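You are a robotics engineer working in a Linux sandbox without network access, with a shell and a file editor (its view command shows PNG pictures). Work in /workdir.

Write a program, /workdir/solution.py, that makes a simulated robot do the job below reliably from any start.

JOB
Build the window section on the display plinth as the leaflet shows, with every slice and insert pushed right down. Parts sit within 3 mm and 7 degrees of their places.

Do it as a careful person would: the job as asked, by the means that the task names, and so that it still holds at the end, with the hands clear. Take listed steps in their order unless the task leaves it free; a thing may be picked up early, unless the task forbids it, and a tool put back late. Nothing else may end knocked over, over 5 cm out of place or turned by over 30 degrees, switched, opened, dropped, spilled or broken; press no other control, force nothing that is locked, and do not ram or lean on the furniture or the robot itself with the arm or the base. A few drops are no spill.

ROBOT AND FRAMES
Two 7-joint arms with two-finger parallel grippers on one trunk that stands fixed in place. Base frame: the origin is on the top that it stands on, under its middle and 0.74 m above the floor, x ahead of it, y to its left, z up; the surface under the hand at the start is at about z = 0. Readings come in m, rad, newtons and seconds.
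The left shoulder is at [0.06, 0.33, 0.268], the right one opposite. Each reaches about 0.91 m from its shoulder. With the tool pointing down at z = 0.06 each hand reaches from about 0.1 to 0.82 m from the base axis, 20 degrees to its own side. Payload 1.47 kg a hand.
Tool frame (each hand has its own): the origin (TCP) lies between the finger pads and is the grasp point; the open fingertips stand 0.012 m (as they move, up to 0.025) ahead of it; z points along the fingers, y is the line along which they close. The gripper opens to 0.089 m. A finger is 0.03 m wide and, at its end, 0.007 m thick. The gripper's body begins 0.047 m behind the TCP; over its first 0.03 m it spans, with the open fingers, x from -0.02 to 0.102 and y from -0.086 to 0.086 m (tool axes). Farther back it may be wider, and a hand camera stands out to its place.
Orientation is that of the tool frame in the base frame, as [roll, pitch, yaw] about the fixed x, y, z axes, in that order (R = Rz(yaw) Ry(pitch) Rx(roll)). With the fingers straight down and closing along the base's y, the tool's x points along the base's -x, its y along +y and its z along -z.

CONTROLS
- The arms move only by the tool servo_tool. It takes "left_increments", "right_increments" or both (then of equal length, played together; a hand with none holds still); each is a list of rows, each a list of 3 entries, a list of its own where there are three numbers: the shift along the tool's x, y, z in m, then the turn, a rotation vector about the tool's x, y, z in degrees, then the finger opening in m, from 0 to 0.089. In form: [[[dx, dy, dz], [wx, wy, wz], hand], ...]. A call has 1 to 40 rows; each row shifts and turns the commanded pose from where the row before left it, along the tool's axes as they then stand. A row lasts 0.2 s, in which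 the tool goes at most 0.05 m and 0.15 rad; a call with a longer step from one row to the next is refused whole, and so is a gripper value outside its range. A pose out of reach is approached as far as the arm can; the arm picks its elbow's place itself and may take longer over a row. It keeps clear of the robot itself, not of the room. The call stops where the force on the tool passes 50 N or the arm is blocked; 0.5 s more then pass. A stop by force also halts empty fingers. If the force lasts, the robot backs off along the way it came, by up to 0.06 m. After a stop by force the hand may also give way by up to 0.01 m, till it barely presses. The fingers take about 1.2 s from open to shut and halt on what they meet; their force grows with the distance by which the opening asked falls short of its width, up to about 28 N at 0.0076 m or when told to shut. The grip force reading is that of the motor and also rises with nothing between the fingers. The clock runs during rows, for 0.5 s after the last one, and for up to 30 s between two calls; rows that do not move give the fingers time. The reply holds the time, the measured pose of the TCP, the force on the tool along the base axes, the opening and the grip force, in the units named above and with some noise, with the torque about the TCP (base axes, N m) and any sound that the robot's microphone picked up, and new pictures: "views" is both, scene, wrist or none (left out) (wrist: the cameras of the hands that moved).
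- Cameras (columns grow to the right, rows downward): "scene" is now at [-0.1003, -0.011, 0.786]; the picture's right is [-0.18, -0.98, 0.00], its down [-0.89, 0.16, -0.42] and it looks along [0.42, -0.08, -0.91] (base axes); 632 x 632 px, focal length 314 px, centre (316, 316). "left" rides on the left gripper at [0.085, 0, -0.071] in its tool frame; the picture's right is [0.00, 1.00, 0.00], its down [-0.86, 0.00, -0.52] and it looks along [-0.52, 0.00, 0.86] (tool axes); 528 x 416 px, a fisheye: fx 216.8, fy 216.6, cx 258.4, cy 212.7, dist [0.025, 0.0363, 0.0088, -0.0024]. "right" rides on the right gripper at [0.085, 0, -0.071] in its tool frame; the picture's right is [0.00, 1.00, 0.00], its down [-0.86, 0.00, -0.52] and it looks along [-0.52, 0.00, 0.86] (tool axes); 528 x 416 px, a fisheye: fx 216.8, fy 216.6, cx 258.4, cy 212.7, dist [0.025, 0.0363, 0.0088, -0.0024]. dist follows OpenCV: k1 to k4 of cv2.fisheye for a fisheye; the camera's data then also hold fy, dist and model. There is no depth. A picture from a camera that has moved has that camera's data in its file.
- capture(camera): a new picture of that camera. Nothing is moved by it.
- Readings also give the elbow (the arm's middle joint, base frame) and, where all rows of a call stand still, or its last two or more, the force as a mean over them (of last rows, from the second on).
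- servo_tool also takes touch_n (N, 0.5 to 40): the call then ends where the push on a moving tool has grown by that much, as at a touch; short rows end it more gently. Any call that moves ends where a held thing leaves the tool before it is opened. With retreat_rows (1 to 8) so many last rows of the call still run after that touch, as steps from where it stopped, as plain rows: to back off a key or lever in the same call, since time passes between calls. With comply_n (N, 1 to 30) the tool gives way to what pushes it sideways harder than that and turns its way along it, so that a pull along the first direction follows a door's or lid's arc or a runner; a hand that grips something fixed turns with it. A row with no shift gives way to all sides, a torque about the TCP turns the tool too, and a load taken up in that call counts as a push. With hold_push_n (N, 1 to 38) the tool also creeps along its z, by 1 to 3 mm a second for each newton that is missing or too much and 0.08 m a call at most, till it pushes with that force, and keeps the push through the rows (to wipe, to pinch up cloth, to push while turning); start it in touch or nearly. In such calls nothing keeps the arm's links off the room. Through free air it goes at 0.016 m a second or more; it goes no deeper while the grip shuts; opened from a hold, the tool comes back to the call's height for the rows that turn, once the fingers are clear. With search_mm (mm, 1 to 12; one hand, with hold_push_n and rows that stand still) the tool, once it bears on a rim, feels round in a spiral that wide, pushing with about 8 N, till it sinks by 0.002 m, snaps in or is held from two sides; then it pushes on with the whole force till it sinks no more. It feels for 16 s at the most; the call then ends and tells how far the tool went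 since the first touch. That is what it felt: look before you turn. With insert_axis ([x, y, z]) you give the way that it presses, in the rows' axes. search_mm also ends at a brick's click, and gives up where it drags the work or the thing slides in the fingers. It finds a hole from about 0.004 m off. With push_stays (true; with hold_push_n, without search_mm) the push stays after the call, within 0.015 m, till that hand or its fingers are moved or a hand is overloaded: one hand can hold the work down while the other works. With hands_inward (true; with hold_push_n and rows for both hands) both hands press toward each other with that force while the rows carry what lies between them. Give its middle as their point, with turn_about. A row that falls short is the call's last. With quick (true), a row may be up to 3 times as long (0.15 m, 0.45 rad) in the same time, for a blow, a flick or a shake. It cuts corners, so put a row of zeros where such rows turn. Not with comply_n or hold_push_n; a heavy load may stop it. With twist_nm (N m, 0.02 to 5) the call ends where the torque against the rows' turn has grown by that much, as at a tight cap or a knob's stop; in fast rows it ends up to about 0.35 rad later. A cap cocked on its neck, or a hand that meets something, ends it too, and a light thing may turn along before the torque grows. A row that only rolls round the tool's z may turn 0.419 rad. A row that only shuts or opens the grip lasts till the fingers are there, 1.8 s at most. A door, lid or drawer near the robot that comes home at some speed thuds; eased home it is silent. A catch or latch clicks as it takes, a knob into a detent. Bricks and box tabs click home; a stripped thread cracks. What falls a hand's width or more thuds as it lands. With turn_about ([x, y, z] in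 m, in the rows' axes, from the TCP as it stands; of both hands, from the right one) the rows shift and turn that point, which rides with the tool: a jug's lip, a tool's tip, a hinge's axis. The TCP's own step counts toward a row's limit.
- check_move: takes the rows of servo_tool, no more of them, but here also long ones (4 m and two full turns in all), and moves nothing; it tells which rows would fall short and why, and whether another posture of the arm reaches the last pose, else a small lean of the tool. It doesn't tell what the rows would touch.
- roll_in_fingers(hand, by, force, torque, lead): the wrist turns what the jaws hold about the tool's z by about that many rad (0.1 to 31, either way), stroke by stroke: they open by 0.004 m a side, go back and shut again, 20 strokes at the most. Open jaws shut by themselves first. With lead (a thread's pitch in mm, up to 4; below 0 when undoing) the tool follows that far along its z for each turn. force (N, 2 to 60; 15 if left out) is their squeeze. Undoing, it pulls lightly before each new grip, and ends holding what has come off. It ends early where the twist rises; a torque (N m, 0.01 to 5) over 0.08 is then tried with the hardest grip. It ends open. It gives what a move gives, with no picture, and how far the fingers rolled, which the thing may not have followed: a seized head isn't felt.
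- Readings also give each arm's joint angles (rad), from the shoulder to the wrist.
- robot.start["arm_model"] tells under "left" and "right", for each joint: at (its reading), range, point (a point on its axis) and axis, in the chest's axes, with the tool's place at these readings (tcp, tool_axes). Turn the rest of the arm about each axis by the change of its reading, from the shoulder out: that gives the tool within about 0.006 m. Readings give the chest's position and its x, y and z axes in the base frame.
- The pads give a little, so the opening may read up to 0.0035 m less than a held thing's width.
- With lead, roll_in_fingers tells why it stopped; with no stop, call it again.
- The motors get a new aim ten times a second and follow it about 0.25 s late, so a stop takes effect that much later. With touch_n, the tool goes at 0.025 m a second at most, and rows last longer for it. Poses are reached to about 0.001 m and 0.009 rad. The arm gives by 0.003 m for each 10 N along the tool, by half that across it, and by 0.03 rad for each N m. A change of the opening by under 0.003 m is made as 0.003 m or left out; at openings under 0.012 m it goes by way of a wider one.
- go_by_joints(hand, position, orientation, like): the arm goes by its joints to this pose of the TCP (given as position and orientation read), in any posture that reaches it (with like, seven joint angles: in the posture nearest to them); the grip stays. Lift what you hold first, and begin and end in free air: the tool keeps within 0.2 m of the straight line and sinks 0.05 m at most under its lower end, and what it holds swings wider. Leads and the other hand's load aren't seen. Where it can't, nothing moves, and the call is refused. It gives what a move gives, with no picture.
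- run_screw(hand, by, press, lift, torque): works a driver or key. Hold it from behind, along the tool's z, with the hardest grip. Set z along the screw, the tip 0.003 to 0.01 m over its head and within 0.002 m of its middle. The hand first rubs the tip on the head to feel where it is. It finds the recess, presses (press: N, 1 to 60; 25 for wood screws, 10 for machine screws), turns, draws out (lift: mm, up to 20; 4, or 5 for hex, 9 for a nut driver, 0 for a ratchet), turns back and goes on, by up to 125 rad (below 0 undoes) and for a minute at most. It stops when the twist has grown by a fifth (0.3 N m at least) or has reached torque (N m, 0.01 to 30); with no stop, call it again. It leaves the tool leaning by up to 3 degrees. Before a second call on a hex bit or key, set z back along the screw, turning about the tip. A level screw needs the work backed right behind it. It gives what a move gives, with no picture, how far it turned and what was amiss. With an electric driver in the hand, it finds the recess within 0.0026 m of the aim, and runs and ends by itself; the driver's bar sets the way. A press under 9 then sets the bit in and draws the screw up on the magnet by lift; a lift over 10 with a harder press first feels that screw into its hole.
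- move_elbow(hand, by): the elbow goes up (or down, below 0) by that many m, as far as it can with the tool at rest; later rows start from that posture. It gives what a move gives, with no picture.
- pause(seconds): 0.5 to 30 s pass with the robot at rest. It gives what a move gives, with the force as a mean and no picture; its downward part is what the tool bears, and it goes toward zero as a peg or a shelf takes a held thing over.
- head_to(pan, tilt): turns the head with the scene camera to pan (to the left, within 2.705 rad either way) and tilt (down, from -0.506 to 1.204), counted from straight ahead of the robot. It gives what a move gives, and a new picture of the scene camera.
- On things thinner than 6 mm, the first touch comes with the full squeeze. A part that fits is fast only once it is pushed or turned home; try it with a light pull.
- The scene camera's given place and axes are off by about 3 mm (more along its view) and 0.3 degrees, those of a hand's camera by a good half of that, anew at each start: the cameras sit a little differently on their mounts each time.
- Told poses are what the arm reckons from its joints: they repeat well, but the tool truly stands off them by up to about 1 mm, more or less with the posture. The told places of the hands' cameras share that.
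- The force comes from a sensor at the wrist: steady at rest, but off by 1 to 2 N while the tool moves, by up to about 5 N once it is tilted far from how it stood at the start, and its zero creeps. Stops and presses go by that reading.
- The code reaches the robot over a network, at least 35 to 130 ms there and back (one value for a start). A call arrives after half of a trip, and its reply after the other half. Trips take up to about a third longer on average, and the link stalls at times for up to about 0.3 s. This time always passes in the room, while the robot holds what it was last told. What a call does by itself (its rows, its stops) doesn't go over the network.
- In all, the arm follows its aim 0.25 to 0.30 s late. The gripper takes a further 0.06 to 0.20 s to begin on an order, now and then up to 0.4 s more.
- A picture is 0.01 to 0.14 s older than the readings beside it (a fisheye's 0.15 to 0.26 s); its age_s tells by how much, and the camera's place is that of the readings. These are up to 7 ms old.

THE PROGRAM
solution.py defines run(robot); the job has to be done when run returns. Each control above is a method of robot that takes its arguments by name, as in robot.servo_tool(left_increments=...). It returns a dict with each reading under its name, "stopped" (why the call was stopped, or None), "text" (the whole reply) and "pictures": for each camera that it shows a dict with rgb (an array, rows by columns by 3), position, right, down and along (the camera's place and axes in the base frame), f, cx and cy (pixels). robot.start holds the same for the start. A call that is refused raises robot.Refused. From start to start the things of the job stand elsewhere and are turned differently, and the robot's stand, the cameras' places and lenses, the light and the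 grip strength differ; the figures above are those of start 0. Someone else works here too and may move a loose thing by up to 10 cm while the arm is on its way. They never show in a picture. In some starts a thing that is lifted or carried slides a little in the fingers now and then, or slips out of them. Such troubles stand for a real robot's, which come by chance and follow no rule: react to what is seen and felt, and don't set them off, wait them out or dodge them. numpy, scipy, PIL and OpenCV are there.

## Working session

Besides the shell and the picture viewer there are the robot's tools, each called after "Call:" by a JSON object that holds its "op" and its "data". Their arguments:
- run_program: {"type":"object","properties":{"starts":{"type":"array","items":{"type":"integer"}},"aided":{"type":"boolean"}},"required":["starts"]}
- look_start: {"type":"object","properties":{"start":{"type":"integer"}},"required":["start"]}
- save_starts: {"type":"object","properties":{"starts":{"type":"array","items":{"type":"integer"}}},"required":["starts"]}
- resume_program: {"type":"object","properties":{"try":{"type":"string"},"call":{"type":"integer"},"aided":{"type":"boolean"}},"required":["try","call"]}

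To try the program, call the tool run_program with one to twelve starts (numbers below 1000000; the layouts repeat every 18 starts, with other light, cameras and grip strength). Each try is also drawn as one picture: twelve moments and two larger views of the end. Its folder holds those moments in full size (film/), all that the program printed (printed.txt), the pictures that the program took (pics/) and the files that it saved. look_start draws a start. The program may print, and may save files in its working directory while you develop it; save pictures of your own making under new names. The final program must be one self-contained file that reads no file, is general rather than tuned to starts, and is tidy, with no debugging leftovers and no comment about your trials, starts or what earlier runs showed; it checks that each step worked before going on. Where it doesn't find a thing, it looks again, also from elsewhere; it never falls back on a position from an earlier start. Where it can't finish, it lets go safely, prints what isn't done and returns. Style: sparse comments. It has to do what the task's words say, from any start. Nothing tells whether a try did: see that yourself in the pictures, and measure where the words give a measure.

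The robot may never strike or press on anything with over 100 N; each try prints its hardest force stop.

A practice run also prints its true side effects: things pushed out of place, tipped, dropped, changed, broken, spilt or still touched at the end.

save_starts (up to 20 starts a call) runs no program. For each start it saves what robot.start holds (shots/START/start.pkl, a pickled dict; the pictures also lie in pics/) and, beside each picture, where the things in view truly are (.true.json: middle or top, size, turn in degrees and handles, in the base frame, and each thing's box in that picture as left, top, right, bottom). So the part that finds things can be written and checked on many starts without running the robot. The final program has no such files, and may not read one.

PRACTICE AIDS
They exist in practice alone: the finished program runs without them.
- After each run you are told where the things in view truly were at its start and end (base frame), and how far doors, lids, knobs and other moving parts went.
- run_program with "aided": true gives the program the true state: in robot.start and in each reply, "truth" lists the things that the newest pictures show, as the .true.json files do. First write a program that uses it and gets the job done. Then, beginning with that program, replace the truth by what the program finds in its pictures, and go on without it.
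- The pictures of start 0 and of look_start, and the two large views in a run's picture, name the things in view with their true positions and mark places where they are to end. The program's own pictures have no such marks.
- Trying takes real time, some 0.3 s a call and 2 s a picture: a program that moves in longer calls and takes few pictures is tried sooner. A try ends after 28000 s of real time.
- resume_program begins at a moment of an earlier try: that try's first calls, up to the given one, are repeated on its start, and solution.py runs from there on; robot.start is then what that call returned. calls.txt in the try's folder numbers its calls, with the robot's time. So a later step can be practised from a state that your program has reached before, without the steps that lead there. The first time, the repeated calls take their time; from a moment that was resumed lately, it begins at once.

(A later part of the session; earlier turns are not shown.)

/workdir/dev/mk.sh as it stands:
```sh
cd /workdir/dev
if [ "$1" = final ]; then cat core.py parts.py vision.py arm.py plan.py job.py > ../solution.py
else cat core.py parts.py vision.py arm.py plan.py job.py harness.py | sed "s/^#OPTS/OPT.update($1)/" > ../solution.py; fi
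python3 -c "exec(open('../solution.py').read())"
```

```bash
cd /workdir/dev; cat harness.py; cat T.py; cat vt.py; cat show.py; ls ../runs | tail -30
```

```text
# ================= DEV HARNESS =================
import pickle, glob, sys, time as _time, traceback
np.set_printoptions(precision=1, suppress=True, linewidth=200)
NAMES = {'cill': 'cill slice', 'frame': 'frame slice', 'sash': 'sash slice', 'square steel': 'square steel insert', 'wide steel': 'wide steel insert', 'yellow foam': 'yellow foam insert', 'green foam': 'green foam insert', 'glazing': 'glazing slice', 'bridge': 'blue glazing bridge', 'bead': 'bead slice', 'plinth': 'display plinth', 'holder': 'insert holder', 'leaflet': 'leaflet'}
OPT = dict(last=None, drop={}, verbose=True)
#OPTS
LOG, SHOTS, TRUTH, CUR, SHORT = [], [], {}, {}, []
_print = print
def log(*a):
    LOG.append(f'[{CUR["robot"].n} {CUR["job"].state["time"]:.0f}] ' + ' '.join(f'{x:.2f}' if isinstance(x, float) else str(x) for x in a))
def print(*a):
    log('PRINT', *a); SHORT.append(' '.join(map(str, a)))
def dpose(A, B):
    D = inv(B) @ A
    return np.r_[D[:3, 3] / MM, rotvec(D[:3, :3]) / DEG]
def vs(name, T):
    t = TRUTH.get(NAMES[name])
    if not t or T is None: return ''
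    if name == 'leaflet': return f'err {(apply(T, (0, 0.15, 0)) - t["centre"]) / MM} {yaw_of(T) / DEG - t["yaw"]:.1f}'
    e = (SHAPES[name].middle(T) - t['centre']) / MM
    if name == 'plinth': e[2] = 0
    return f'err {e} yaw {wrap(yaw_of(T) - t["yaw"] * DEG, 2 * math.pi / SHAPES[name].turns) / DEG:.1f} tilt {math.degrees(math.acos(np.clip(T[2, 2], -1, 1))):.0f}/{t["tilt"]}'

class Counter:
    def __init__(self, robot):
        self.robot, self.n, self.start, self.Refused = robot, 0, robot.start, robot.Refused
    def __getattr__(self, k):
        def call(**kw):
            self.n += 1
            r = getattr(self.robot, k)(**kw)
            if r.get('pictures'): TRUTH.update({t['name']: t for t in r.get('truth', [])})
            if r.get('stopped'): log('   stop:', r['stopped'][:70], 'z', r[CUR['job'].arm.side + '_position'][2] / MM) if 'changed by as' not in r['stopped'] else 0
            if r.get('sound'): log('   sound:', r['sound'])
            return r
        return call

_look = Arm.look
def look(arm):
    v = _look(arm); job = CUR['job']
    f = sys._getframe(1); st = []
    while f:
        if f.f_code.co_name in Job.__dict__: st.append(f.f_code.co_name)
        f = f.f_back
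    SHOTS.append(dict(tag='/'.join(st[::-1][1 if CUR.get('name') else 0:]) + ' ' + CUR.get('name', ''), hand=arm.side, pic=arm.state['pictures'][arm.side], mount=arm.camera.mount.copy(), gain=arm.camera.gain,
                      where=dict(job.where), held=job.held, truth=dict(TRUTH), call=CUR['robot'].n, state={k: x for k, x in arm.state.items() if k != 'pictures'}))
    return v
Arm.look = look

_creep = Arm.creep
def creep(arm, goal):
    rec = []
    try:
        for left, F, M in _creep(arm, goal):
            rec.append(f'{left / MM:.1f}:{F[2]:.0f}'); yield left, F, M
    finally:
        if rec: log('   creep', ' '.join(rec), 'side', F[:2], 'xy', (arm.T[:2, 3] - goal[:2, 3]) / MM, 'gap', arm.gap / MM)
Arm.creep = creep

def wrap_method(name, after):
    old = getattr(Job, name)
    def new(self, *a, **k):
        before = self.held
        r = old(self, *a, **k); after(self, r, before, *a); return r
    setattr(Job, name, new)
def _match(self, r, b, name, views, guesses, *a):
    if sys._getframe(2).f_code.co_name != 'locate': log('  match', sys._getframe(2).f_code.co_name, name, len(views), 'q', float(r[1]), 'moved', dpose(r[0], guesses[0]), vs(name, r[0]))
wrap_method('match', _match)
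wrap_method('locate', lambda self, r, b, name, *a: log('  locate', name, 'q', float(r[1]), None if r[0] is None else r[0][:3, 3] / MM, vs(name, r[0])))
wrap_method('choose', lambda self, r, b, name: log('---', name, r[0].arm.side, f'cost {r[0].cost:.1f} w {r[0].grasp.width} lean {math.atan2(-r[0].pick[0][2, 0], -r[0].pick[0][2, 2]) / DEG:.0f}->{math.atan2(-r[0].put[0][2, 0], -r[0].put[0][2, 2]) / DEG:.0f} yaw {r[0].pick[1] / DEG:.0f}->{r[0].put[1] / DEG:.0f} short {r[0].short / MM:.0f} final {r[0].final}'))
wrap_method('track', lambda self, r, b, name, g: log('  track', name, 'slid', dpose(self.held @ inv(b), np.eye(4)), 'q', max(CUR.get('qs')), vs(name, self.arm.T @ self.held), 'gap', self.arm.gap / MM))
wrap_method('sight', lambda self, r, b, name, plan: log('  sight', name, dpose(r, plan.end), 'q', CUR.get('qs')[-1:]))
_fit = fit
def fit(*a, **k):
    r = _fit(*a, **k); CUR['qs'] = CUR.get('qs', [])[-15:] + [round(r[1], 2)]; return r
_go = Job.go
def go(self, T, name=None):
    r = _go(self, T, name)
    if not r: log('   no go', self.arm.side, T[:3, 3] / MM, round(heading(T) / DEG), sys._getframe(1).f_code.co_name)
    return r
Job.go = go
_push = Job.push
def push(self, goal, limit):
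    r = _push(self, goal, limit); log('   lever', r[:2] / MM, 'limit', limit); return r
Job.push = push

def drop(job, name, rng):
    plan, there, onward = job.choose(name); arm = plan.arm
    origin = job.take(name, plan, there)
    low = 0.019 if name in SLOTS else 0.008
    arm.move(raised(arm.aim, low + rng.uniform(0, 0.03)), 0.4)
    a = rng.uniform(0, 6.28); lean = {'cill': 40, 'frame': 50, 'sash': 45, 'square steel': 27, 'wide steel': 26, 'glazing': 24, 'bead': 15}.get(name, 8) * rng.uniform(0.9, 1.3)
    d = np.array([math.cos(a), math.sin(a), 0])
    if name in ('glazing', 'cill'): d = origin[:3, 0 if name == 'glazing' else 1] * np.sign(d[0])
    if name not in SLOTS: arm.move(raised(arm.aim, 0.025), 0.4)
    arm.move(pose(arm.aim[:3, 3], rot(d * lean * DEG) @ arm.aim[:3, :3]), 0.4)
    if name not in SLOTS: arm.move(raised(arm.aim, 0.004 - heights(arm.T @ job.held, SHAPES[name].boxes)[0]), 0.3)
    arm.grip(plan.grasp.wide + 0.01); job.held = None
    arm.rise(0.1)
    p = job.last_seen[name]
    job.arm.opening = WIDEST
    return p

def drops(job):
    rng = np.random.default_rng(int(job.where['plinth'][0, 3] * 1e6))
    for name in OPT['drops']:
        CUR['name'] = name
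        try:
            p = drop(job, name, rng)
        except Mishap as e:
            print(name, e); continue
        job.circle(p, 0.17, np.arange(4) * math.pi / 2)
        t = TRUTH[NAMES[name]]; log('DROPPED', name, p / MM, t)
        job.circle(np.array(t['centre']), 0.12, np.arange(4) * math.pi / 2 + math.pi / 4, 0.06)
        job.where[name] = flat(*t['centre'][:2], 0, -SHAPES[name].height + t['foot_top_z'][1])
        if name in SLOTS and OPT.get('one'): break

def run(robot):
    robot = Counter(robot); job = Job(robot); CUR.update(robot=robot, job=job); t0 = _time.time()
    try:
        if robot.start['time'] > 0:
            f = sorted(glob.glob(f'/workdir/runs/*/snap_*_{robot.start["time"]:.1f}.pkl'))[-1]
            robot.n = int(f.split('_')[-2])
            mine, arms, k, tr = pickle.load(open(f, 'rb'))
            job.__dict__.update(mine); job.arm = job.arms[k]; TRUTH.update(tr)
            for arm, d in zip(job.arms, arms):
                arm.camera.__dict__.update(d.pop('camera')); arm.__dict__.update(d)
        else:
            job.prepare()
            for arm in job.arms: log(arm.side, vs('plinth', arm.plinth), 'mount', arm.camera.mount[:3, 3] / MM)
        if OPT.get('drops'): return drops(job)
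        for name in SEATS:
            if OPT['last'] == 'prepare': break
            if name in job.built: continue
            CUR['name'] = name
            pickle.dump(({k: v for k, v in job.__dict__.items() if k not in ('robot', 'state', 'arms', 'arm')},
                         [{k: (v.__dict__ if k == 'camera' else v) for k, v in a.__dict__.items() if k not in ('robot', 'state')} for a in job.arms], job.arms.index(job.arm), TRUTH),
                        open(f'snap_{name.replace(" ", "")}_{robot.n}_{job.state["time"]:.1f}.pkl', 'wb'))
            job.install(name)
            if name == OPT['last']: break
        else:
            CUR['name'] = 'end'
            if hasattr(job, 'review'): job.review()
            job.park()
    except Mishap as e:
        print('Stopped:', e)
    except Exception:
        print(traceback.format_exc()[-900:])
    finally:
        pickle.dump(SHOTS, open('shots.pkl', 'wb'))
        open('log.txt', 'w').write('\n'.join(LOG) + '\n')
        _print('; '.join(SHORT), '| built', len(job.built), f'real {_time.time() - t0:.0f}')
import sys,time,pickle,glob
for f in ['core','parts','vision','arm']: exec(open(f'/workdir/dev/{f}.py').read())
import vt
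np.set_printoptions(precision=2,suppress=True,linewidth=200)
NAMES = {'cill': 'cill slice', 'frame': 'frame slice', 'sash': 'sash slice', 'square steel': 'square steel insert', 'wide steel': 'wide steel insert', 'yellow foam': 'yellow foam insert', 'green foam': 'green foam insert', 'glazing': 'glazing slice', 'bridge': 'blue glazing bridge', 'bead': 'bead slice', 'plinth': 'display plinth'}
def tpose(st,n):
    t=vt.truth(st)[NAMES.get(n,n)]; return flat(*t['centre'][:2],t['yaw']*DEG,t['foot_top_z'][0])
NAMES.update(holder='insert holder',leaflet='leaflet')
def toolof(st,h): return pose(st[h+'_position'],Rotation.from_euler('xyz',st[h+'_orientation']).as_matrix())
def mkview(s,cams):
    h=s['hand']; c=cams.setdefault(h,Camera())
    if 'mount' in s: c.mount[:]=s['mount']
    if s.get('gain') is not None: c.gain=s['gain']
    if not h: return View(s['pic'],c)
    st=s['state']
    return View(s['pic'],c,(toolof(st,h),finger_boxes(st[h+'_finger_gap'])))
def err(T,Q,turns=1): return np.r_[(T[:2,3]-Q[:2,3])*1e3, wrap(yaw_of(T)-yaw_of(Q),2*math.pi/turns)/DEG]
def dpose(A,B):
    D=inv(B)@A; return np.r_[D[:3,3]/MM,rotvec(D[:3,:3])/DEG]
def overlay(v,shape,T,size=70,k=3,blockers=(),c=None):
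    idx,P,g,d,w=measure(v,shape,T,2,blockers)
    c=v.project(shape.middle(T)) if c is None else c
    x,y=np.clip(c.astype(int),size,np.array(v.rgb.shape[1::-1])-size)
    im=cv2.resize(np.clip(v.rgb[y-size:y+size,x-size:x+size],0,255).astype(np.uint8),None,fx=k,fy=k,interpolation=cv2.INTER_CUBIC)
    for p,dd,ww in zip(v.project(P),d,w):
        q=((p-[x-size,y-size]+0.5)*k-0.5).round().astype(int)
        cv2.circle(im,tuple(map(int,q)),0,(0,255,255) if abs(dd)<0.8 and ww>0.25 else (255,0,255),-1)
    return im
def montage(ims,n=4,name='a'):
    ims=list(ims)
    while len(ims)%n: ims.append(0*ims[0])
    vt.save(np.vstack([np.hstack(ims[i:i+n]) for i in range(0,len(ims),n)]),name)

_truth=vt.truth
def fulltruth(run):
    st=int(run.split('start')[1]); T=_truth(st)
    for s in pickle.load(open(run+'/shots.pkl','rb')):
        for t in s.get('state',{}).get('truth',[]): T.setdefault(t['name'],t)
    vt.truth=lambda st: T
import numpy as np, cv2, pickle, math, json
from PIL import Image
def proj(pic,P):
    d=np.asarray(P,float)-pic['position']
    x=d@pic['right'];y=d@pic['down'];z=d@pic['along']
    if 'dist' in pic:
        r=np.hypot(x,y)+1e-12; t=np.arctan2(r,z);k=pic['dist'];t2=t*t
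        td=t*(1+t2*(k[0]+t2*(k[1]+t2*(k[2]+t2*k[3]))))
        return np.stack([pic['f']*td*x/r+pic['cx'],pic['fy']*td*y/r+pic['cy']],-1)
    return np.stack([pic['f']*x/z+pic['cx'],pic['f']*y/z+pic['cy']],-1)
def rect(pic,o,ex,ey,w,h,res,interp=cv2.INTER_CUBIC):
    u=(np.arange(int(w/res))+.5)*res-w/2; v=(np.arange(int(h/res))+.5)*res-h/2
    P=np.asarray(o)+u[None,:,None]*np.asarray(ex)+v[:,None,None]*np.asarray(ey)
    m=proj(pic,P).astype(np.float32)
    return cv2.remap(pic['rgb'],m[...,0],m[...,1],interp)
def load(run): return pickle.load(open(f'/workdir/runs/{run}/shots.pkl','rb'))
def save(im,n='a'): Image.fromarray(im).save(f'/workdir/v/{n}.png')
def truth(start):
    T={}
    for c in ['scene','left','right']:
        for t in json.load(open(f'/workdir/shots/{start%18}/pics/000_{c}.true.json'))['things']: T[t['name']]=t
    return T
def grid(im,w,h,res,step=10):
    im=im.copy()
    for k in range(-20,21):
        x=int(round((k*step*1e-3+w/2)/res)); y=int(round((h/2-k*step*1e-3)/res))
        if 0<=x<im.shape[1]:
            im[::3,x]=(0,255,255); cv2.putText(im,str(k*step),(x+2,12),0,0.45,(255,255,0),1)
        if 0<=y<im.shape[0]:
            im[y,::3]=(0,255,255); cv2.putText(im,str(k*step),(2,y-2),0,0.45,(255,255,0),1)
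    return im
def topview(pic,t,w,h,res,z=None,dyaw=0):
    a=math.radians(t['yaw']+dyaw); ex=np.array([math.cos(a),math.sin(a),0]); ey=np.array([-math.sin(a),math.cos(a),0])
    return rect(pic,[*t['centre'][:2],t['foot_top_z'][1] if z is None else z],ex,-ey,w,h,res)
import sys,vt,numpy as np,cv2
run=sys.argv[1]; S=vt.load(run)
keys=sys.argv[2].split(',')
sel=[s for s in S if any(k in s['tag'] for k in keys)]
ims=[]
for s in sel[:12]:
    im=s['pic']['rgb'][20:380,60:460].copy(); cv2.putText(im,s['tag'],(3,14),0,0.5,(255,0,255),1); ims.append(im)
while len(ims)%4: ims.append(0*ims[0])
vt.save(np.vstack([np.hstack(ims[i:i+4]) for i in range(0,len(ims),4)]))
print([s['tag'] for s in sel])
014_start0
015_start0
016_start0
017_start3
018_start3
019_start3
020_start3
021_start3
022_start3
023_start3
024_start3
025_start3
026_start1
026_start2
026_start4
026_start5
026_start6
026_start7
027_start3
028_start5
029_start2
029_start8
030_start2
030_start8
031_start0
031_start1
031_start12
031_start3
031_start4
031_start6
```

```bash
cd /workdir/dev; sh mk.sh ""
```

```text
(no output)
```

Call:
{"op": "run_program", "data": {"starts": [2,8], "aided": true}}

```text
start 2: the program ran to its end; ended at 562 s after 357 calls; force stops 0; side effects: none; picture: runs/032_start2/film.png
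truly, at the start (base frame, m): cill slice middle [0.343, 0.138, 0.02], turned -54.0 degrees; frame slice middle [0.223, -0.317, 0.025], turned 177.0 degrees; sash slice middle [0.08, 0.166, 0.03], turned 82.0 degrees; bead slice middle [0.102, -0.425, 0.045], turned -121.0 degrees; glazing slice middle [0.345, -0.265, 0.038], turned 137.0 degrees; square steel insert middle [0.318, -0.382, 0.037], turned 46.0 degrees; wide steel insert middle [0.268, 0.315, 0.042], turned -112.0 degrees; yellow foam insert middle [0.328, -0.085, 0.04], turned -6.0 degrees; green foam insert middle [0.324, -0.127, 0.045], turned -6.0 degrees; blue glazing bridge middle [0.32, -0.167, 0.052], turned -96.0 degrees; leaflet middle [0.503, -0.229, 0.133], turned -92.0 degrees; insert holder middle [0.324, -0.127, 0.011], turned -96.0 degrees; display plinth middle [0.16, -0.1, 0.016], turned -90.0 degrees
truly, at the end (base frame, m): cill slice middle [0.168, -0.004, 0.038], turned -90.0 degrees; frame slice middle [0.139, -0.058, 0.043], turned -90.0 degrees; sash slice middle [0.124, -0.108, 0.048], turned -90.0 degrees; bead slice middle [0.102, -0.425, 0.045], turned -121.0 degrees; glazing slice middle [0.345, -0.265, 0.038], turned 137.0 degrees; square steel insert middle [0.139, -0.055, 0.055], turned 90.0 degrees; wide steel insert middle [0.124, -0.107, 0.06], turned -90.0 degrees; yellow foam insert middle [0.114, -0.048, 0.053], turned 90.0 degrees; green foam insert middle [0.324, -0.127, 0.045], turned -6.0 degrees; blue glazing bridge middle [0.319, -0.166, 0.052], turned -96.0 degrees; display plinth middle [0.16, -0.1, 0.016], turned -90.0 degrees; insert holder middle [0.324, -0.127, 0.011], turned -96.0 degrees; leaflet middle [0.503, -0.229, 0.133], turned -92.0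 degrees
wide steel: the carry was cut short; green foam: no arm can take it; green foam: no arm can take it; green foam: no arm can take it; green foam: no arm can take it; green foam: no arm can take it; green foam: no arm can take it; green foam: no arm can take it; green foam: no arm can take it; green foam: no arm can take it; Stopped: the green foam could not be fitted | built 6 real 638

start 8: the program ran to its end; ended at 569 s after 377 calls; force stops 0; side effects: none; picture: runs/032_start8/film.png
truly, at the start (base frame, m): cill slice middle [0.389, 0.218, 0.02], turned -90.0 degrees; frame slice middle [0.181, -0.265, 0.025], turned -116.0 degrees; sash slice middle [0.194, 0.171, 0.03], turned 3.0 degrees; bead slice middle [0.298, -0.411, 0.045], turned -123.0 degrees; glazing slice middle [0.407, -0.322, 0.038], turned 128.0 degrees; square steel insert middle [0.591, -0.364, 0.037], turned 71.0 degrees; wide steel insert middle [0.598, 0.329, 0.042], turned -118.0 degrees; yellow foam insert middle [0.528, -0.025, 0.04], turned -3.0 degrees; green foam insert middle [0.526, -0.067, 0.045], turned -3.0 degrees; blue glazing bridge middle [0.523, -0.106, 0.052], turned -93.0 degrees; display plinth middle [0.36, -0.05, 0.016], turned -90.0 degrees; insert holder middle [0.526, -0.067, 0.011], turned -93.0 degrees; leaflet middle [0.704, -0.114, 0.133], turned -87.0 degrees
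truly, at the end (base frame, m): cill slice middle [0.368, 0.046, 0.038], turned -90.0 degrees; frame slice middle [0.338, -0.008, 0.043], turned -90.0 degrees; sash slice middle [0.324, -0.059, 0.048], turned -90.0 degrees; bead slice middle [0.298, -0.411, 0.045], turned -123.0 degrees; glazing slice middle [0.407, -0.322, 0.038], turned 128.0 degrees; square steel insert middle [0.339, -0.006, 0.056], turned 90.0 degrees; wide steel insert middle [0.325, -0.059, 0.06], turned -90.0 degrees; yellow foam insert middle [0.313, 0.002, 0.053], turned 90.0 degrees; green foam insert middle [0.526, -0.067, 0.045], turned -3.0 degrees; blue glazing bridge middle [0.523, -0.106, 0.052], turned -93.0 degrees; display plinth middle [0.36, -0.05, 0.016], turned -90.0 degrees; insert holder middle [0.526, -0.067, 0.011], turned -93.0 degrees; leaflet middle [0.704, -0.114, 0.133], turned -87.0 degrees
frame: it is not where it was; sash: the carry was cut short; green foam: no arm can take it; green foam: no arm can take it; green foam: no arm can take it; green foam: no arm can take it; green foam: no arm can take it; green foam: no arm can take it; green foam: no arm can take it; green foam: no arm can take it; green foam: no arm can take it; Stopped: the green foam could not be fitted | built 6 real 654
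```

```bash
cd /workdir/runs; cut -c1-230 032_start2/log.txt
```

```text
[8 13]    no go right [ 480. -440.  240.] -90 <genexpr>
[61 90]   match prepare leaflet 18 q 0.42 moved [ 2.6 -5.4 10.3 -0.   1.5  0.8] err [-26.4   2.4  -0.5] -0.3
[61 90]   locate holder q 0.68 [ 323.3 -126.5    0. ] err [-0.7  0.5  0. ] yaw 0.2 tilt 0/0
[61 90]   locate sash q 0.76 [ 79.5 167.4  -0. ] err [-0.5  1.4 -0. ] yaw 0.2 tilt 0/0
[61 90]   locate frame q 0.81 [ 223.  -316.3    0. ] err [0.  0.7 0. ] yaw -0.2 tilt 0/0
[61 90]   locate cill q 0.82 [343.2 138.6  -0.2] err [ 0.2  0.6 -0.2] yaw 0.2 tilt 0/0
[61 90]   locate glazing q 0.64 [ 344.7 -264.6    0. ] err [-0.3  0.4 -0.5] yaw -0.4 tilt 0/0
[61 90]   locate bead q 0.73 [ 101.8 -425.1    0.1] err [-0.2 -0.1  0.1] yaw 1.3 tilt 0/0
[61 90]   locate square steel q 0.68 [ 317.8 -381.1   -0. ] err [-0.2  0.9 -0. ] yaw 0.2 tilt 0/0
[61 90]   locate wide steel q 0.72 [267.8 315.5   0. ] err [-0.2  0.5  0. ] yaw -0.8 tilt 0/0
[61 90]   match take_stock yellow foam 18 q 0.75 moved [  -1.1  -84.3    0.    -2.1   -0.5 -180. ] err [-0.1  0.3  0. ] yaw 0.2 tilt 1/0
[61 90]   match take_stock green foam 18 q 0.66 moved [   0.3   -0.3    0.     0.3   -0.3 -179.8] err [-0.8  0.6  0. ] yaw 0.4 tilt 0/0
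[61 90]   match take_stock bridge 18 q 0.87 moved [ -81.7    0.6    0.    -4.     0.6 -179.8] err [-1.   1.1 -0. ] yaw 0.3 tilt 3/3
[61 90] right err [-0.4  0.7  0. ] yaw -0.0 tilt 0/0 mount [ 0.1  1.6 -3.2]
[61 90] left err [0.3 1.1 0. ] yaw -0.0 tilt 0/0 mount [ 0.  -0.5  0.3]
[63 90] --- cill left cost 0.0 w 0.028 lean 0->-0 yaw 216->180 short 0 final True
[65 127]   match take cill 1 q 0.87 moved [ 0.2 -0.1  0.1 -0.  -0.  -0. ] err [ 0.2  0.4 -0.1] yaw 0.2 tilt 0/0
[71 136]   track cill slid [ 0.3 -0.5 -0.2  0.  -0.2  0.1] q 0.85 err [0.3 0.3 0.4] yaw 0.1 tilt 0/0 gap 28.10
[73 139]   track cill slid [-0.5 -0.   0.3 -0.   0.1  0. ] q 0.78 err [-0.3  1.  -0.5] yaw -0.2 tilt 0/0 gap 28.10
[75 142]   track cill slid [-0.   0.1  0.2  0.   0.  -0.1] q 0.80 err [ 0.4  0.4 -0.4] yaw -0.3 tilt 0/0 gap 28.10
[75 142]   sight cill [ 0.4  0.1  0.   0.  -0.  -0. ] q [0.68]
[78 146]    lever [0. 0.] limit 12
[79 147]   track cill slid [-0.  -0.1  0.  -0.  -0.1 -0. ] q 0.81 err [-0.2  0.1 -0.3] yaw -0.2 tilt 0/0 gap 28.10
[83 152]   match inspect cill 1 q 0.87 moved [-0.2  0.2  0.2  0.1  0.1  0. ] err [-0.1  0.3 -0.1] yaw -0.2 tilt 0/0
[87 158] --- frame right cost 0.7 w 0.07 lean 0->-0 yaw -183->-90 short 0 final True
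[89 164]   match take frame 1 q 0.87 moved [ 0.2 -0.3  0.   0.  -0.   0.1] err [-0.1  1.   0. ] yaw -0.1 tilt 0/0
[96 174]   track frame slid [-0.1 -0.7 -0.5  0.  -0.4  0. ] q 0.79 err [-0.9  0.8  0.6] yaw -0.1 tilt 0/0 gap 70.10
[98 180]   track frame slid [ 1.   0.4  0.3 -0.1  0.2  0. ] q 0.87 err [-0.4  0.1  0.7] yaw -0.0 tilt 0/0 gap 70.10
[100 183]   track frame slid [-0.4 -0.2 -0.3  0.  -0.1 -0.1] q 0.90 err [-0.9  0.2  0.3] yaw -0.1 tilt 0/0 gap 70.10
[100 183]   sight frame [ 0.4 -0.7  0.   0.   0.  -0. ] q [0.0]
[113 201]    creep 1.0:4 0.9:7 0.8:6 0.8:9 0.8:12 0.8:14 side [-0.4 -2.4] xy [-0.1  0.4] gap 70.10
[113 201]    lever [-1.8 11.7] limit 12
[114 202]   track frame slid [ 0.1  0.2  0.7 -0.  -0.3  0. ] q 0.87 err [-0.3 -0.1  0.2] yaw -0.2 tilt 0/0 gap 70.10
[118 207]   match inspect frame 1 q 0.94 moved [-0.1 -0.1  0.  -0.1 -0.3  0. ] err [-0.4  0.   0.4] yaw -0.2 tilt 0/0
[122 213] --- sash left cost 1.5 w 0.068 lean -15->-15 yaw 262->90 short 0 final True
[124 224]   match take sash 1 q 0.95 moved [-0.3 -0.5  0.   0.   0.   0.2] err [ 0.  1. -0.] yaw 0.3 tilt 0/0
[130 233]   track sash slid [-0.2 -0.  -0.   0.1  0.  -0. ] q 0.92 err [0.6 0.7 0.6] yaw -0.4 tilt 0/0 gap 67.90
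[132 242]   track sash slid [-1.4 -0.1 -0.3 -0.  -0.1  0.1] q 0.86 err [0.7 1.  0.1] yaw 0.2 tilt 0/0 gap 67.90
[134 245]   track sash slid [ 0.3  0.   0.  -0.   0.  -0. ] q 0.89 err [0.3 0.6 0.3] yaw 0.2 tilt 0/0 gap 67.90
[134 245]   sight sash [-0.4  0.8  0.   0.   0.  -0.1] q [0.66]
[141 255]    lever [0. 0.] limit 12
[142 256]   track sash slid [-0.2 -0.   0.  -0.1 -0.1  0.1] q 0.88 err [0.5 0.4 0.3] yaw 0.2 tilt 0/0 gap 67.90
[146 261]   match inspect sash 1 q 0.95 moved [-0.1 -0.3 -0.3 -0.3  0.1 -0. ] err [ 0.4  0.4 -0. ] yaw 0.2 tilt 0/0
[150 267] --- square steel right cost 0.0 w 0.031 lean -0->-0 yaw -134->-90 short 0 final True
[152 272]   match take square steel 1 q 0.74 moved [-0.1 -0.3  0.  -0.  -0.  -0.1] err [-0.1  0.6 -0. ] yaw 0.1 tilt 0/0
[158 281]   track square steel slid [-0.1 -0.4 -0.  -0.   0.3  0. ] q 0.71 err [-0.7  0.1 -0. ] yaw 0.2 tilt 0/0 gap 30.70
[160 285]   track square steel slid [-0.2  0.2  0.2 -0.2 -0.1  0. ] q 0.81 err [-0.9 -0.3 -0.1] yaw -0.4 tilt 0/0 gap 30.70
[162 288]   track square steel slid [ 0.1 -0.1  0.5  0.   0.2 -0. ] q 0.83 err [-0.6  0.4 -1. ] yaw 0.0 tilt 0/0 gap 30.70
[162 288]   sight square steel [ 0.3  0.9  0.  -0.   0.   0.1] q [0.92]
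[171 298]    creep 24.1:0 22.2:0 20.3:2 20.0:8 side [ 0.  -2.4] xy [-0.1  0.5] gap 30.70
[171 298]    lever [-3.6  0.8] limit 6
[172 299]   track square steel slid [-0.2  0.1 -0.7 -0.1 -0.  -0. ] q 0.71 err [-0.4  0.5 -0.3] yaw 0.1 tilt 0/0 gap 30.70
[179 309]    creep 19.2:11 16.8:10 14.4:16 11.3:15 7.3:15 2.4:15 0.3:14 side [0.4 0.2] xy [ 0.4 -0.9] gap 30.70
[179 309]    lever [0. 0.] limit 27
[183 314]   match inspect square steel 1 q 0.81 moved [-0.1  0.2  0.1 -0.1 -0.2 -0.2] err [-0.   0.6 -0.6] yaw -0.2 tilt 0/0
[200 338]    creep 31.4:-0 28.8:0 28.2:4 28.1:9 27.5:14 24.8:14 20.1:13 15.8:13 11.1:14 6.6:14 1.9:14 1.5:18 side [-0.2 -1.2] xy [0.1 1. ] gap 22.10
[203 341]   match inspect square steel 1 q 0.67 moved [ 0.1 -0.2 -0.1  0.1  0.1  0. ] err [-1.2  0.6 -0. ] yaw -0.0 tilt 0/0
[207 346] --- wide steel left cost 0.7 w 0.032 lean -15->-15 yaw 67->90 short 0 final True
[209 350]   match take wide steel 1 q 0.89 moved [-0.  -0.2  0.  -0.  -0.   0.2] err [-0.   0.3  0. ] yaw -0.6 tilt 0/0
[215 359]   track wide steel slid [ 0.  -0.2  0.4  0.1  0.1 -0. ] q 0.80 err [ 0.3  0.3 -0.6] yaw 0.4 tilt 0/0 gap 31.90
[216 359]    stop: stopped in row 13 (left hand): the held thing left the tool; the comma z 218.60
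[217 364] PRINT wide steel: the carry was cut short
[229 384]   locate wide steel q 0.74 [321.1  71.6  -0. ] err [ 0.1  0.6 -0. ] yaw -0.1 tilt 0/0
[233 390] --- wide steel right cost 0.1 w 0.032 lean -0->-0 yaw -99->-90 short 0 final True
[235 396]   match take wide steel 1 q 0.84 moved [-0.2  0.4  0.   0.  -0.  -0.2] err [-0.3  0.5 -0. ] yaw -0.3 tilt 0/0
[241 404]   track wide steel slid [-0.1 -0.6  0.2  0.   0.3  0. ] q 0.71 err [-0.5  0.4 -0.4] yaw -0.5 tilt 0/0 gap 31.90
[243 408]   track wide steel slid [-0.2  0.2  0.2 -0.1 -0.1  0.1] q 0.84 err [-0.  -0.3 -0.7] yaw -0.3 tilt 0/0 gap 31.90
[245 410]   track wide steel slid [-0.1  0.1 -0.2 -0.1 -0.   0. ] q 0.81 err [-0.8 -0.2 -0.5] yaw -0.3 tilt 0/0 gap 31.90
[245 410]   sight wide steel [-0.6  0.4  0.   0.  -0.   0.2] q [0.9]
[253 420]    creep 24.3:0 22.1:0 20.6:4 20.5:8 side [-1.3 -0.4] xy [0.3 0.2] gap 31.90
[253 420]    lever [ 4.6 -8.1] limit 6
[254 421]   track wide steel slid [-0.  -0.3  0.1  0.  -0.1 -0. ] q 0.81 err [-0.6  0.4 -0.6] yaw 0.2 tilt 0/0 gap 31.90
[261 431]    creep 19.3:13 17.1:15 14.2:15 11.1:19 9.1:18 4.2:18 -0.2:18 side [-1.   0.5] xy [ 0.7 -0.8] gap 31.90
[261 431]    lever [0. 0.] limit 27
[265 436]   match inspect wide steel 1 q 0.80 moved [-0.3 -0.2  0.1  0.1 -0.5 -0.3] err [-1.   0.2  0.1] yaw -0.4 tilt 0/1
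[286 466]    creep 40.6:-0 38.2:-0 38.0:4 38.0:11 37.8:14 37.1:17 34.5:17 28.4:15 26.8:18 23.8:18 19.8:17 14.9:17 10.4:17 6.0:17 1.7:17 1.2:21 side [-1.9 -2.1] xy [ 1.1 -0.7] gap 22.30
[289 470]   match inspect wide steel 1 q 0.73 moved [ 0.6 -0.  -0.3 -0.1  0.3 -0.1] err [-1.   0.3 -0.3] yaw -0.1 tilt 0/1
[291 470] --- yellow foam right cost 0.9 w 0.012 lean -1->-0 yaw -186->-90 short 26 final True
[298 481]   match take yellow foam 2 q 0.66 moved [-0.8 -0.1  0.   0.1  0.4  0. ] err [-0.7  0.2  0. ] yaw 0.2 tilt 1/0
[304 489]   track yellow foam slid [ 0.  -0.   0.3 -0.  -0.2  0. ] q 0.81 err [-0.5  0.7 -0.7] yaw 0.1 tilt 1/0 gap 7.70
[306 495]   track yellow foam slid [0.5 0.  0.6 0.  0.2 0. ] q 0.81 err [ 0.4 -0.7 -0.8] yaw 0.0 tilt 1/1 gap 7.20
[308 498]   track yellow foam slid [-0.  -0.  -0.6 -0.  -0.2  0. ] q 0.81 err [-0.5  0.2 -0.3] yaw 0.0 tilt 0/1 gap 7.20
[308 498]   sight yellow foam [-0.2 -0.3  0.   0.  -0.   0.1] q [0.87]
[316 508]    creep 24.0:0 21.8:-0 20.3:2 20.3:8 side [-0.4 -2.5] xy [-0.4  0.4] gap 7.20
[316 508]    lever [2.3 7.9] limit 6
[317 509]   track yellow foam slid [ 0.5  0.  -0.3 -0.  -0.2  0. ] q 0.87 err [-0.6  0.3 -0.4] yaw -0.1 tilt 0/1 gap 7.20
[324 519]    creep 19.5:11 16.6:11 15.4:18 12.8:17 8.6:17 3.8:17 0.4:17 side [0.2 0.3] xy [ 0.7 -0.5] gap 7.20
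[324 519]    lever [0. 0.] limit 27
[328 524]   match inspect yellow foam 1 q 0.54 moved [ 0.6 -0.1 -0.3  0.1  0.3 -0.4] err [-0.5 -0.7 -0.4] yaw -0.4 tilt 0/0
[331 528]   match inspect yellow foam 2 q 0.59 moved [ 1.  -0.1  0.1  0.1  0.4 -0.4] err [-0.5 -0.3 -0.1] yaw -0.4 tilt 0/0
[351 554]    creep 30.8:0 27.6:0 27.5:4 27.7:11 27.7:14 26.1:18 24.1:17 20.1:18 15.3:17 10.8:17 6.4:17 0.9:17 0.2:18 side [ 0.  -0.6] xy [-0.3 -0.6] gap 13.70
[354 558]   match inspect yellow foam 1 q 0.42 moved [ 0.5  0.1  0.1 -0.   0.3 -0.4] err [-1.7  0.3  0.1] yaw -0.4 tilt 0/1
[357 562]   match inspect yellow foam 2 q 0.60 moved [ 0.6 -0.3  0.1  0.2  0.3  0. ] err [-1.2  0.3  0.1] yaw -0.0 tilt 0/1
[357 562] PRINT green foam: no arm can take it
[357 562] PRINT green foam: no arm can take it
[357 562] PRINT green foam: no arm can take it
[357 562] PRINT green foam: no arm can take it
[357 562] PRINT green foam: no arm can take it
[357 562] PRINT green foam: no arm can take it
[357 562] PRINT green foam: no arm can take it
[357 562] PRINT green foam: no arm can take it
[357 562] PRINT green foam: no arm can take it
[357 562] PRINT Stopped: the green foam could not be fitted
```

```bash
cd /workdir/runs; grep -v "locate" 032_start8/log.txt | cut -c1-230
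```

```text
[61 87]   match prepare leaflet 18 q 0.63 moved [ 3.8 -0.2  0.5  0.  -1.  -0.6] err [-24.   -0.4  -0.5] -0.2
[61 87]   match take_stock yellow foam 18 q 0.79 moved [  0.  -83.6  -0.   -0.3  -0.4 179.6] err [-0.8  0.3 -0. ] yaw -0.6 tilt 0/0
[61 87]   match take_stock green foam 18 q 0.73 moved [   0.    -0.    -0.     0.4   -0.4 -179.7] err [-1.   0.5 -0. ] yaw 0.1 tilt 0/0
[61 87]   match take_stock bridge 18 q 0.81 moved [-81.7   0.   -0.    3.8  -0.6 179.7] err [-0.1 -0.1 -0.1] yaw -0.5 tilt 2/3
[61 87] right err [-0.2  0.3  0. ] yaw -0.1 tilt 0/0 mount [-0.5 -1.5  3.9]
[61 87] left err [-0.9  0.3  0. ] yaw -0.0 tilt 0/0 mount [1.3 1.1 1.2]
[63 87] --- cill left cost 0.0 w 0.028 lean 0->-0 yaw 180->180 short 0 final True
[65 123]   match take cill 1 q 0.80 moved [ 0.5  0.2 -0.  -0.   0.   0. ] err [-0.4 -0.6  0.2] yaw 0.2 tilt 0/0
[72 133]   track cill slid [-0.2  0.6  0.  -0.1 -0.2 -0. ] q 0.79 err [-1.2 -0.6 -0.2] yaw -0.5 tilt 0/0 gap 27.90
[74 136]   track cill slid [ 0.1  0.2  0.2 -0.   0.1  0. ] q 0.82 err [-1.1 -0.3 -0.1] yaw 0.1 tilt 0/0 gap 27.90
[76 139]   track cill slid [-0.1 -0.3  0.2  0.1 -0.   0. ] q 0.83 err [-0.8 -0.3  0.5] yaw 0.2 tilt 0/0 gap 27.90
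[76 139]   sight cill [0.2 0.  0.  0.  0.  0. ] q [0.83]
[79 144]    lever [0. 0.] limit 12
[80 145]   track cill slid [-0.1  0.3 -0.3  0.1 -0.1  0. ] q 0.82 err [-0.6 -0.8  0.1] yaw 0.2 tilt 0/0 gap 27.90
[84 150]   match inspect cill 1 q 0.87 moved [-0.5 -0.4 -0.3 -0.2  0.1  0.1] err [-1.  -0.4 -0.2] yaw 0.2 tilt 1/0
[90 154] --- frame right cost 1.4 w 0.07 lean 15->15 yaw -117->-90 short 0 final True
[92 159]   match take frame 1 q 0.08 moved [ 4.   1.3  0.  -0.  -0.   5.9] err [-44.3  40.5  -0.1] yaw 5.3 tilt 0/0
[92 159] PRINT frame: it is not where it was
[96 159]    no go right [ 150.3 -265.3  170. ] 0 circle
[106 170]    no go right [ 180.3 -295.3  170. ] 90 circle
[108 170] --- frame right cost 0.8 w 0.07 lean 0->-0 yaw -116->-90 short 0 final True
[110 178]   match take frame 1 q 0.87 moved [-0.2  0.5 -0.  -0.  -0.  -0.1] err [ 0.6 -0.3 -0.1] yaw -0.1 tilt 0/0
[116 187]   track frame slid [ 0.2  0.1 -0.1 -0.  -0.2  0.1] q 0.82 err [-0.1  0.4  0.1] yaw 0.1 tilt 0/0 gap 70.10
[118 192]   track frame slid [-0.3 -0.1  0.1  0.   0.1  0.1] q 0.82 err [-0.4  0.3 -0.4] yaw 0.2 tilt 0/0 gap 70.10
[120 194]   track frame slid [-0.3 -0.1 -0.2  0.  -0.1  0. ] q 0.83 err [-0.2 -0.1 -0.1] yaw 0.2 tilt 0/0 gap 70.10
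[120 194]   sight frame [ 0. -0.  0.  0.  0.  0.] q [0.0]
[126 203]    lever [0. 0.] limit 12
[127 204]   track frame slid [ 0.2  0.1  0.2 -0.  -0.2  0. ] q 0.85 err [ 0.1  0.1 -0.3] yaw 0.1 tilt 0/0 gap 70.10
[131 209]   match inspect frame 1 q 0.92 moved [-0.1 -0.5  0.2 -0.3  0.  -0.1] err [-0.1  0.2 -0.2] yaw 0.1 tilt 0/0
[135 214] --- sash left cost 0.1 w 0.068 lean 0->-0 yaw 183->90 short 0 final True
[137 221]   match take sash 1 q 0.88 moved [-0.1 -0.4  0.   0.   0.  -0. ] err [-1.3  0.1  0.2] yaw -0.3 tilt 0/0
[143 230]   track sash slid [ 0.1  0.5 -1.  -0.  -0.1  0. ] q 0.82 err [-0.9 -0.7 -0. ] yaw -0.2 tilt 0/0 gap 67.90
[144 230]    stop: stopped in row 5 (left hand): the held thing left the tool; the comman z 185.20
[145 234] PRINT sash: the carry was cut short
[159 253] --- sash left cost 0.1 w 0.068 lean 0->-0 yaw 192->90 short 0 final True
[161 263]   match take sash 1 q 0.88 moved [0.3 0.1 0.1 0.  0.  0.1] err [-0.6  0.1  0.1] yaw 0.5 tilt 0/0
[166 272]   track sash slid [-0.2  0.7 -0.7  0.  -0.1 -0.1] q 0.82 err [-0.4 -0.6  0.4] yaw 0.4 tilt 0/0 gap 67.90
[168 276]   track sash slid [ 0.9  0.   0.5 -0.2  0.2 -0. ] q 0.78 err [-1.4 -0.2  0.1] yaw 0.1 tilt 0/0 gap 67.90
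[170 279]   track sash slid [ 0.4  0.1 -0.  -0.  -0.   0. ] q 0.77 err [-0.8 -0.2  0.4] yaw 0.2 tilt 0/0 gap 67.90
[170 279]   sight sash [-0.1  0.2  0.  -0.  -0.  -0.1] q [0.53]
[178 291]    creep 5.8:0 2.6:-0 0.4:1 side [-0.5 -0.1] xy [ 0.1 -0.2] gap 67.90
[178 291]    lever [0. 0.] limit 12
[179 292]   track sash slid [-0.3 -0.7  0.1  0.  -0.2  0. ] q 0.85 err [-0.8  0.2  0.3] yaw 0.1 tilt 0/0 gap 67.90
[183 297]   match inspect sash 1 q 0.93 moved [-0.1 -0.9 -1.  -0.4  0.  -0.1] err [-1.2  0.4 -0. ] yaw -0.0 tilt 0/0
[187 301] --- square steel right cost 0.0 w 0.031 lean 0->-0 yaw -108->-90 short 0 final True
[189 306]   match take square steel 1 q 0.87 moved [ 0.4 -0.4 -0.   0.  -0.  -1.4] err [-0.5 -0.1 -0. ] yaw -0.8 tilt 0/0
[196 316]   track square steel slid [-0.1  0.1 -0.5 -0.   0.1  0. ] q 0.84 err [0.4 0.4 0.2] yaw 0.2 tilt 0/0 gap 30.70
[198 320]   track square steel slid [-0.5 -0.1  0.7  0.   0.1 -0. ] q 0.78 err [ 0.  -0.3 -0.1] yaw -0.3 tilt 0/0 gap 30.70
[200 323]   track square steel slid [-0.1  0.1  0.6 -0.1  0.1  0. ] q 0.82 err [ 0.1  0.3 -0.9] yaw -0.2 tilt 0/0 gap 30.70
[200 323]   sight square steel [ 0.4 -0.9  0.   0.   0.   0.2] q [0.91]
[208 333]    creep 23.5:-0 21.3:0 20.2:3 20.2:9 side [-1.  -2.6] xy [0.3 0.3] gap 30.70
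[208 333]    lever [ 0.9 12.1] limit 6
[209 334]   track square steel slid [-0.1 -0.3 -0.3  0.1 -0.3 -0. ] q 0.81 err [-0.1 -0.5 -0.5] yaw 0.3 tilt 0/0 gap 30.70
[218 347]    creep 20.5:15 19.9:17 17.2:17 15.3:22 15.1:25 12.7:26 8.3:26 3.0:26 0.3:25 side [-0.3  1.2] xy [ 0. -1.] gap 30.70
[218 347]    lever [0. 0.] limit 27
[222 352]   match inspect square steel 1 q 0.75 moved [-0.2 -0.4  0.4  0.1  0.   0.1] err [-0.4 -0.1 -0.3] yaw 0.0 tilt 0/1
[242 380]    creep 30.9:0 29.0:1 28.9:6 28.8:12 28.7:15 28.6:21 28.5:24 26.0:25 24.0:25 19.1:25 15.1:25 9.6:25 5.3:25 1.8:26 1.8:29 side [-0.5 -0.9] xy [ 0.1 -0.5] gap 22.90
[245 384]   match inspect square steel 1 q 0.70 moved [ 0.1 -0.2 -0.3  0.  -0.1 -0.2] err [-0.9 -0.9  0. ] yaw -0.2 tilt 0/1
[249 388] --- wide steel left cost 0.1 w 0.032 lean 0->-0 yaw 61->90 short 0 final True
[251 393]   match take wide steel 1 q 0.84 moved [ 0.3  0.   0.   0.  -0.   0.3] err [-1.   0.1  0. ] yaw -0.2 tilt 0/0
[257 402]   track wide steel slid [ 0.2  0.3  0.4 -0.2  0.2  0.1] q 0.68 err [-1.1 -0.9 -0.9] yaw -0.5 tilt 0/0 gap 31.90
[259 406]   track wide steel slid [-0.1  0.1  2.1  0.1  0.1 -0. ] q 0.69 err [-0.9 -0.2  0.2] yaw -0.5 tilt 1/0 gap 31.90
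[261 409]   track wide steel slid [-0.1  0.1  0.1  0.1  0.  -0. ] q 0.67 err [-0.5 -0.6 -0.7] yaw -0.5 tilt 0/0 gap 31.90
[261 409]   sight wide steel [ 0.1 -0.1  0.   0.  -0.   0.1] q [0.89]
[269 419]    creep 24.4:-0 21.8:0 20.7:2 20.6:6 side [0.1 1.7] xy [ 0.5 -0.3] gap 31.90
[269 419]    lever [-7.1  0.4] limit 6
[270 420]   track wide steel slid [-0.1  0.3  0.3 -0.  -0.4  0. ] q 0.72 err [-0.4  0.2 -0.7] yaw 0.0 tilt 0/0 gap 31.90
[278 432]    creep 19.1:9 18.1:11 15.0:11 13.0:15 9.7:14 5.7:14 1.6:14 -0.3:14 side [-0.1  0.3] xy [-0.1 -0.1] gap 31.90
[278 432]    lever [0. 0.] limit 27
[282 436]   match inspect wide steel 1 q 0.70 moved [-0.2 -0.3  0.3  0.  -0.3  0.4] err [-1.3 -0.3 -0. ] yaw 0.3 tilt 0/0
[303 466]    creep 39.7:0 37.9:0 37.5:5 37.5:8 37.4:11 35.6:13 33.4:13 29.4:13 24.5:13 19.3:13 14.9:13 10.0:12 5.9:13 1.5:13 1.5:16 1.4:18 side [-0.1  0.8] xy [ 0.3 -0.4] gap 22.90
[306 470]   match inspect wide steel 1 q 0.67 moved [-0.5 -0.7 -0.4  0.3 -0.3  0.1] err [-1.5  0.3 -0.4] yaw 0.0 tilt 0/0
[310 475] --- yellow foam right cost 0.7 w 0.012 lean 0->-0 yaw -184->-90 short 26 final True
[317 487]   match take yellow foam 2 q 0.71 moved [ 0.9  0.9 -0.   1.  -0.6  0.1] err [-0.2  0.6 -0. ] yaw -0.5 tilt 1/0
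[324 496]   track yellow foam slid [ 0.5  0.   0.3  0.  -0.2  0. ] q 0.71 err [ 0.3  0.3 -0.5] yaw 0.4 tilt 1/1 gap 7.70
[326 501]   track yellow foam slid [-0.5 -0.   0.  -0.   0.6 -0. ] q 0.71 err [-0.4  0.1 -0.4] yaw -0.3 tilt 1/0 gap 7.70
[328 503]   track yellow foam slid [ 0.  -0.  -0.3  0.  -0.2  0. ] q 0.71 err [-0.6  0.5 -0.2] yaw -0.2 tilt 0/0 gap 7.70
[328 503]   sight yellow foam [ 0.3 -0.6  0.   0.  -0.   0.1] q [0.85]
[337 515]    creep 24.4:-0 21.2:-0 21.2:4 21.1:9 side [-0.4 -0.9] xy [ 0.  -0.3] gap 7.70
[337 515]    lever [ 1.1 -0.4] limit 6
[338 516]   track yellow foam slid [ 0.  -0.  -0.3 -0.   0.4 -0. ] q 0.85 err [-0.5  0.7  0.4] yaw -0.2 tilt 1/0 gap 7.70
[346 528]    creep 20.1:12 17.5:12 16.4:18 14.6:19 9.7:19 5.7:19 0.8:19 -0.0:19 side [ 0.5 -0.5] xy [-0.1  0.2] gap 7.70
[346 528]    lever [0. 0.] limit 27
[350 533]   match inspect yellow foam 1 q 0.54 moved [ 0.5 -0.1 -0.2  0.1  0.2 -0.5] err [-0.9  0.7  0.8] yaw -0.5 tilt 0/0
[353 537]   match inspect yellow foam 2 q 0.56 moved [ 0.3 -0.1 -0.5  0.1  0.1 -0.4] err [-0.9  0.4  0.5] yaw -0.4 tilt 0/0
[371 562]    creep 28.9:-0 26.9:-0 26.5:6 26.1:10 26.1:14 25.8:19 24.0:19 19.2:19 14.8:19 9.9:19 5.6:19 1.0:19 -0.1:19 side [ 0.3 -1.4] xy [ 0.3 -0.4] gap 12.70
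[374 565]   match inspect yellow foam 1 q 0.56 moved [ 0.5 -0.3 -0.   0.2  0.3 -0.3] err [ 0.1 -0.1 -0. ] yaw -0.4 tilt 0/1
[377 569]   match inspect yellow foam 2 q 0.62 moved [ 0.5 -0.2  0.1  0.1  0.3 -0.3] err [-0.1 -0.2  0.1] yaw -0.4 tilt 0/1
[377 569] PRINT green foam: no arm can take it
[377 569] PRINT green foam: no arm can take it
[377 569] PRINT green foam: no arm can take it
[377 569] PRINT green foam: no arm can take it
[377 569] PRINT green foam: no arm can take it
[377 569] PRINT green foam: no arm can take it
[377 569] PRINT green foam: no arm can take it
[377 569] PRINT green foam: no arm can take it
[377 569] PRINT green foam: no arm can take it
[377 569] PRINT Stopped: the green foam could not be fitted
```

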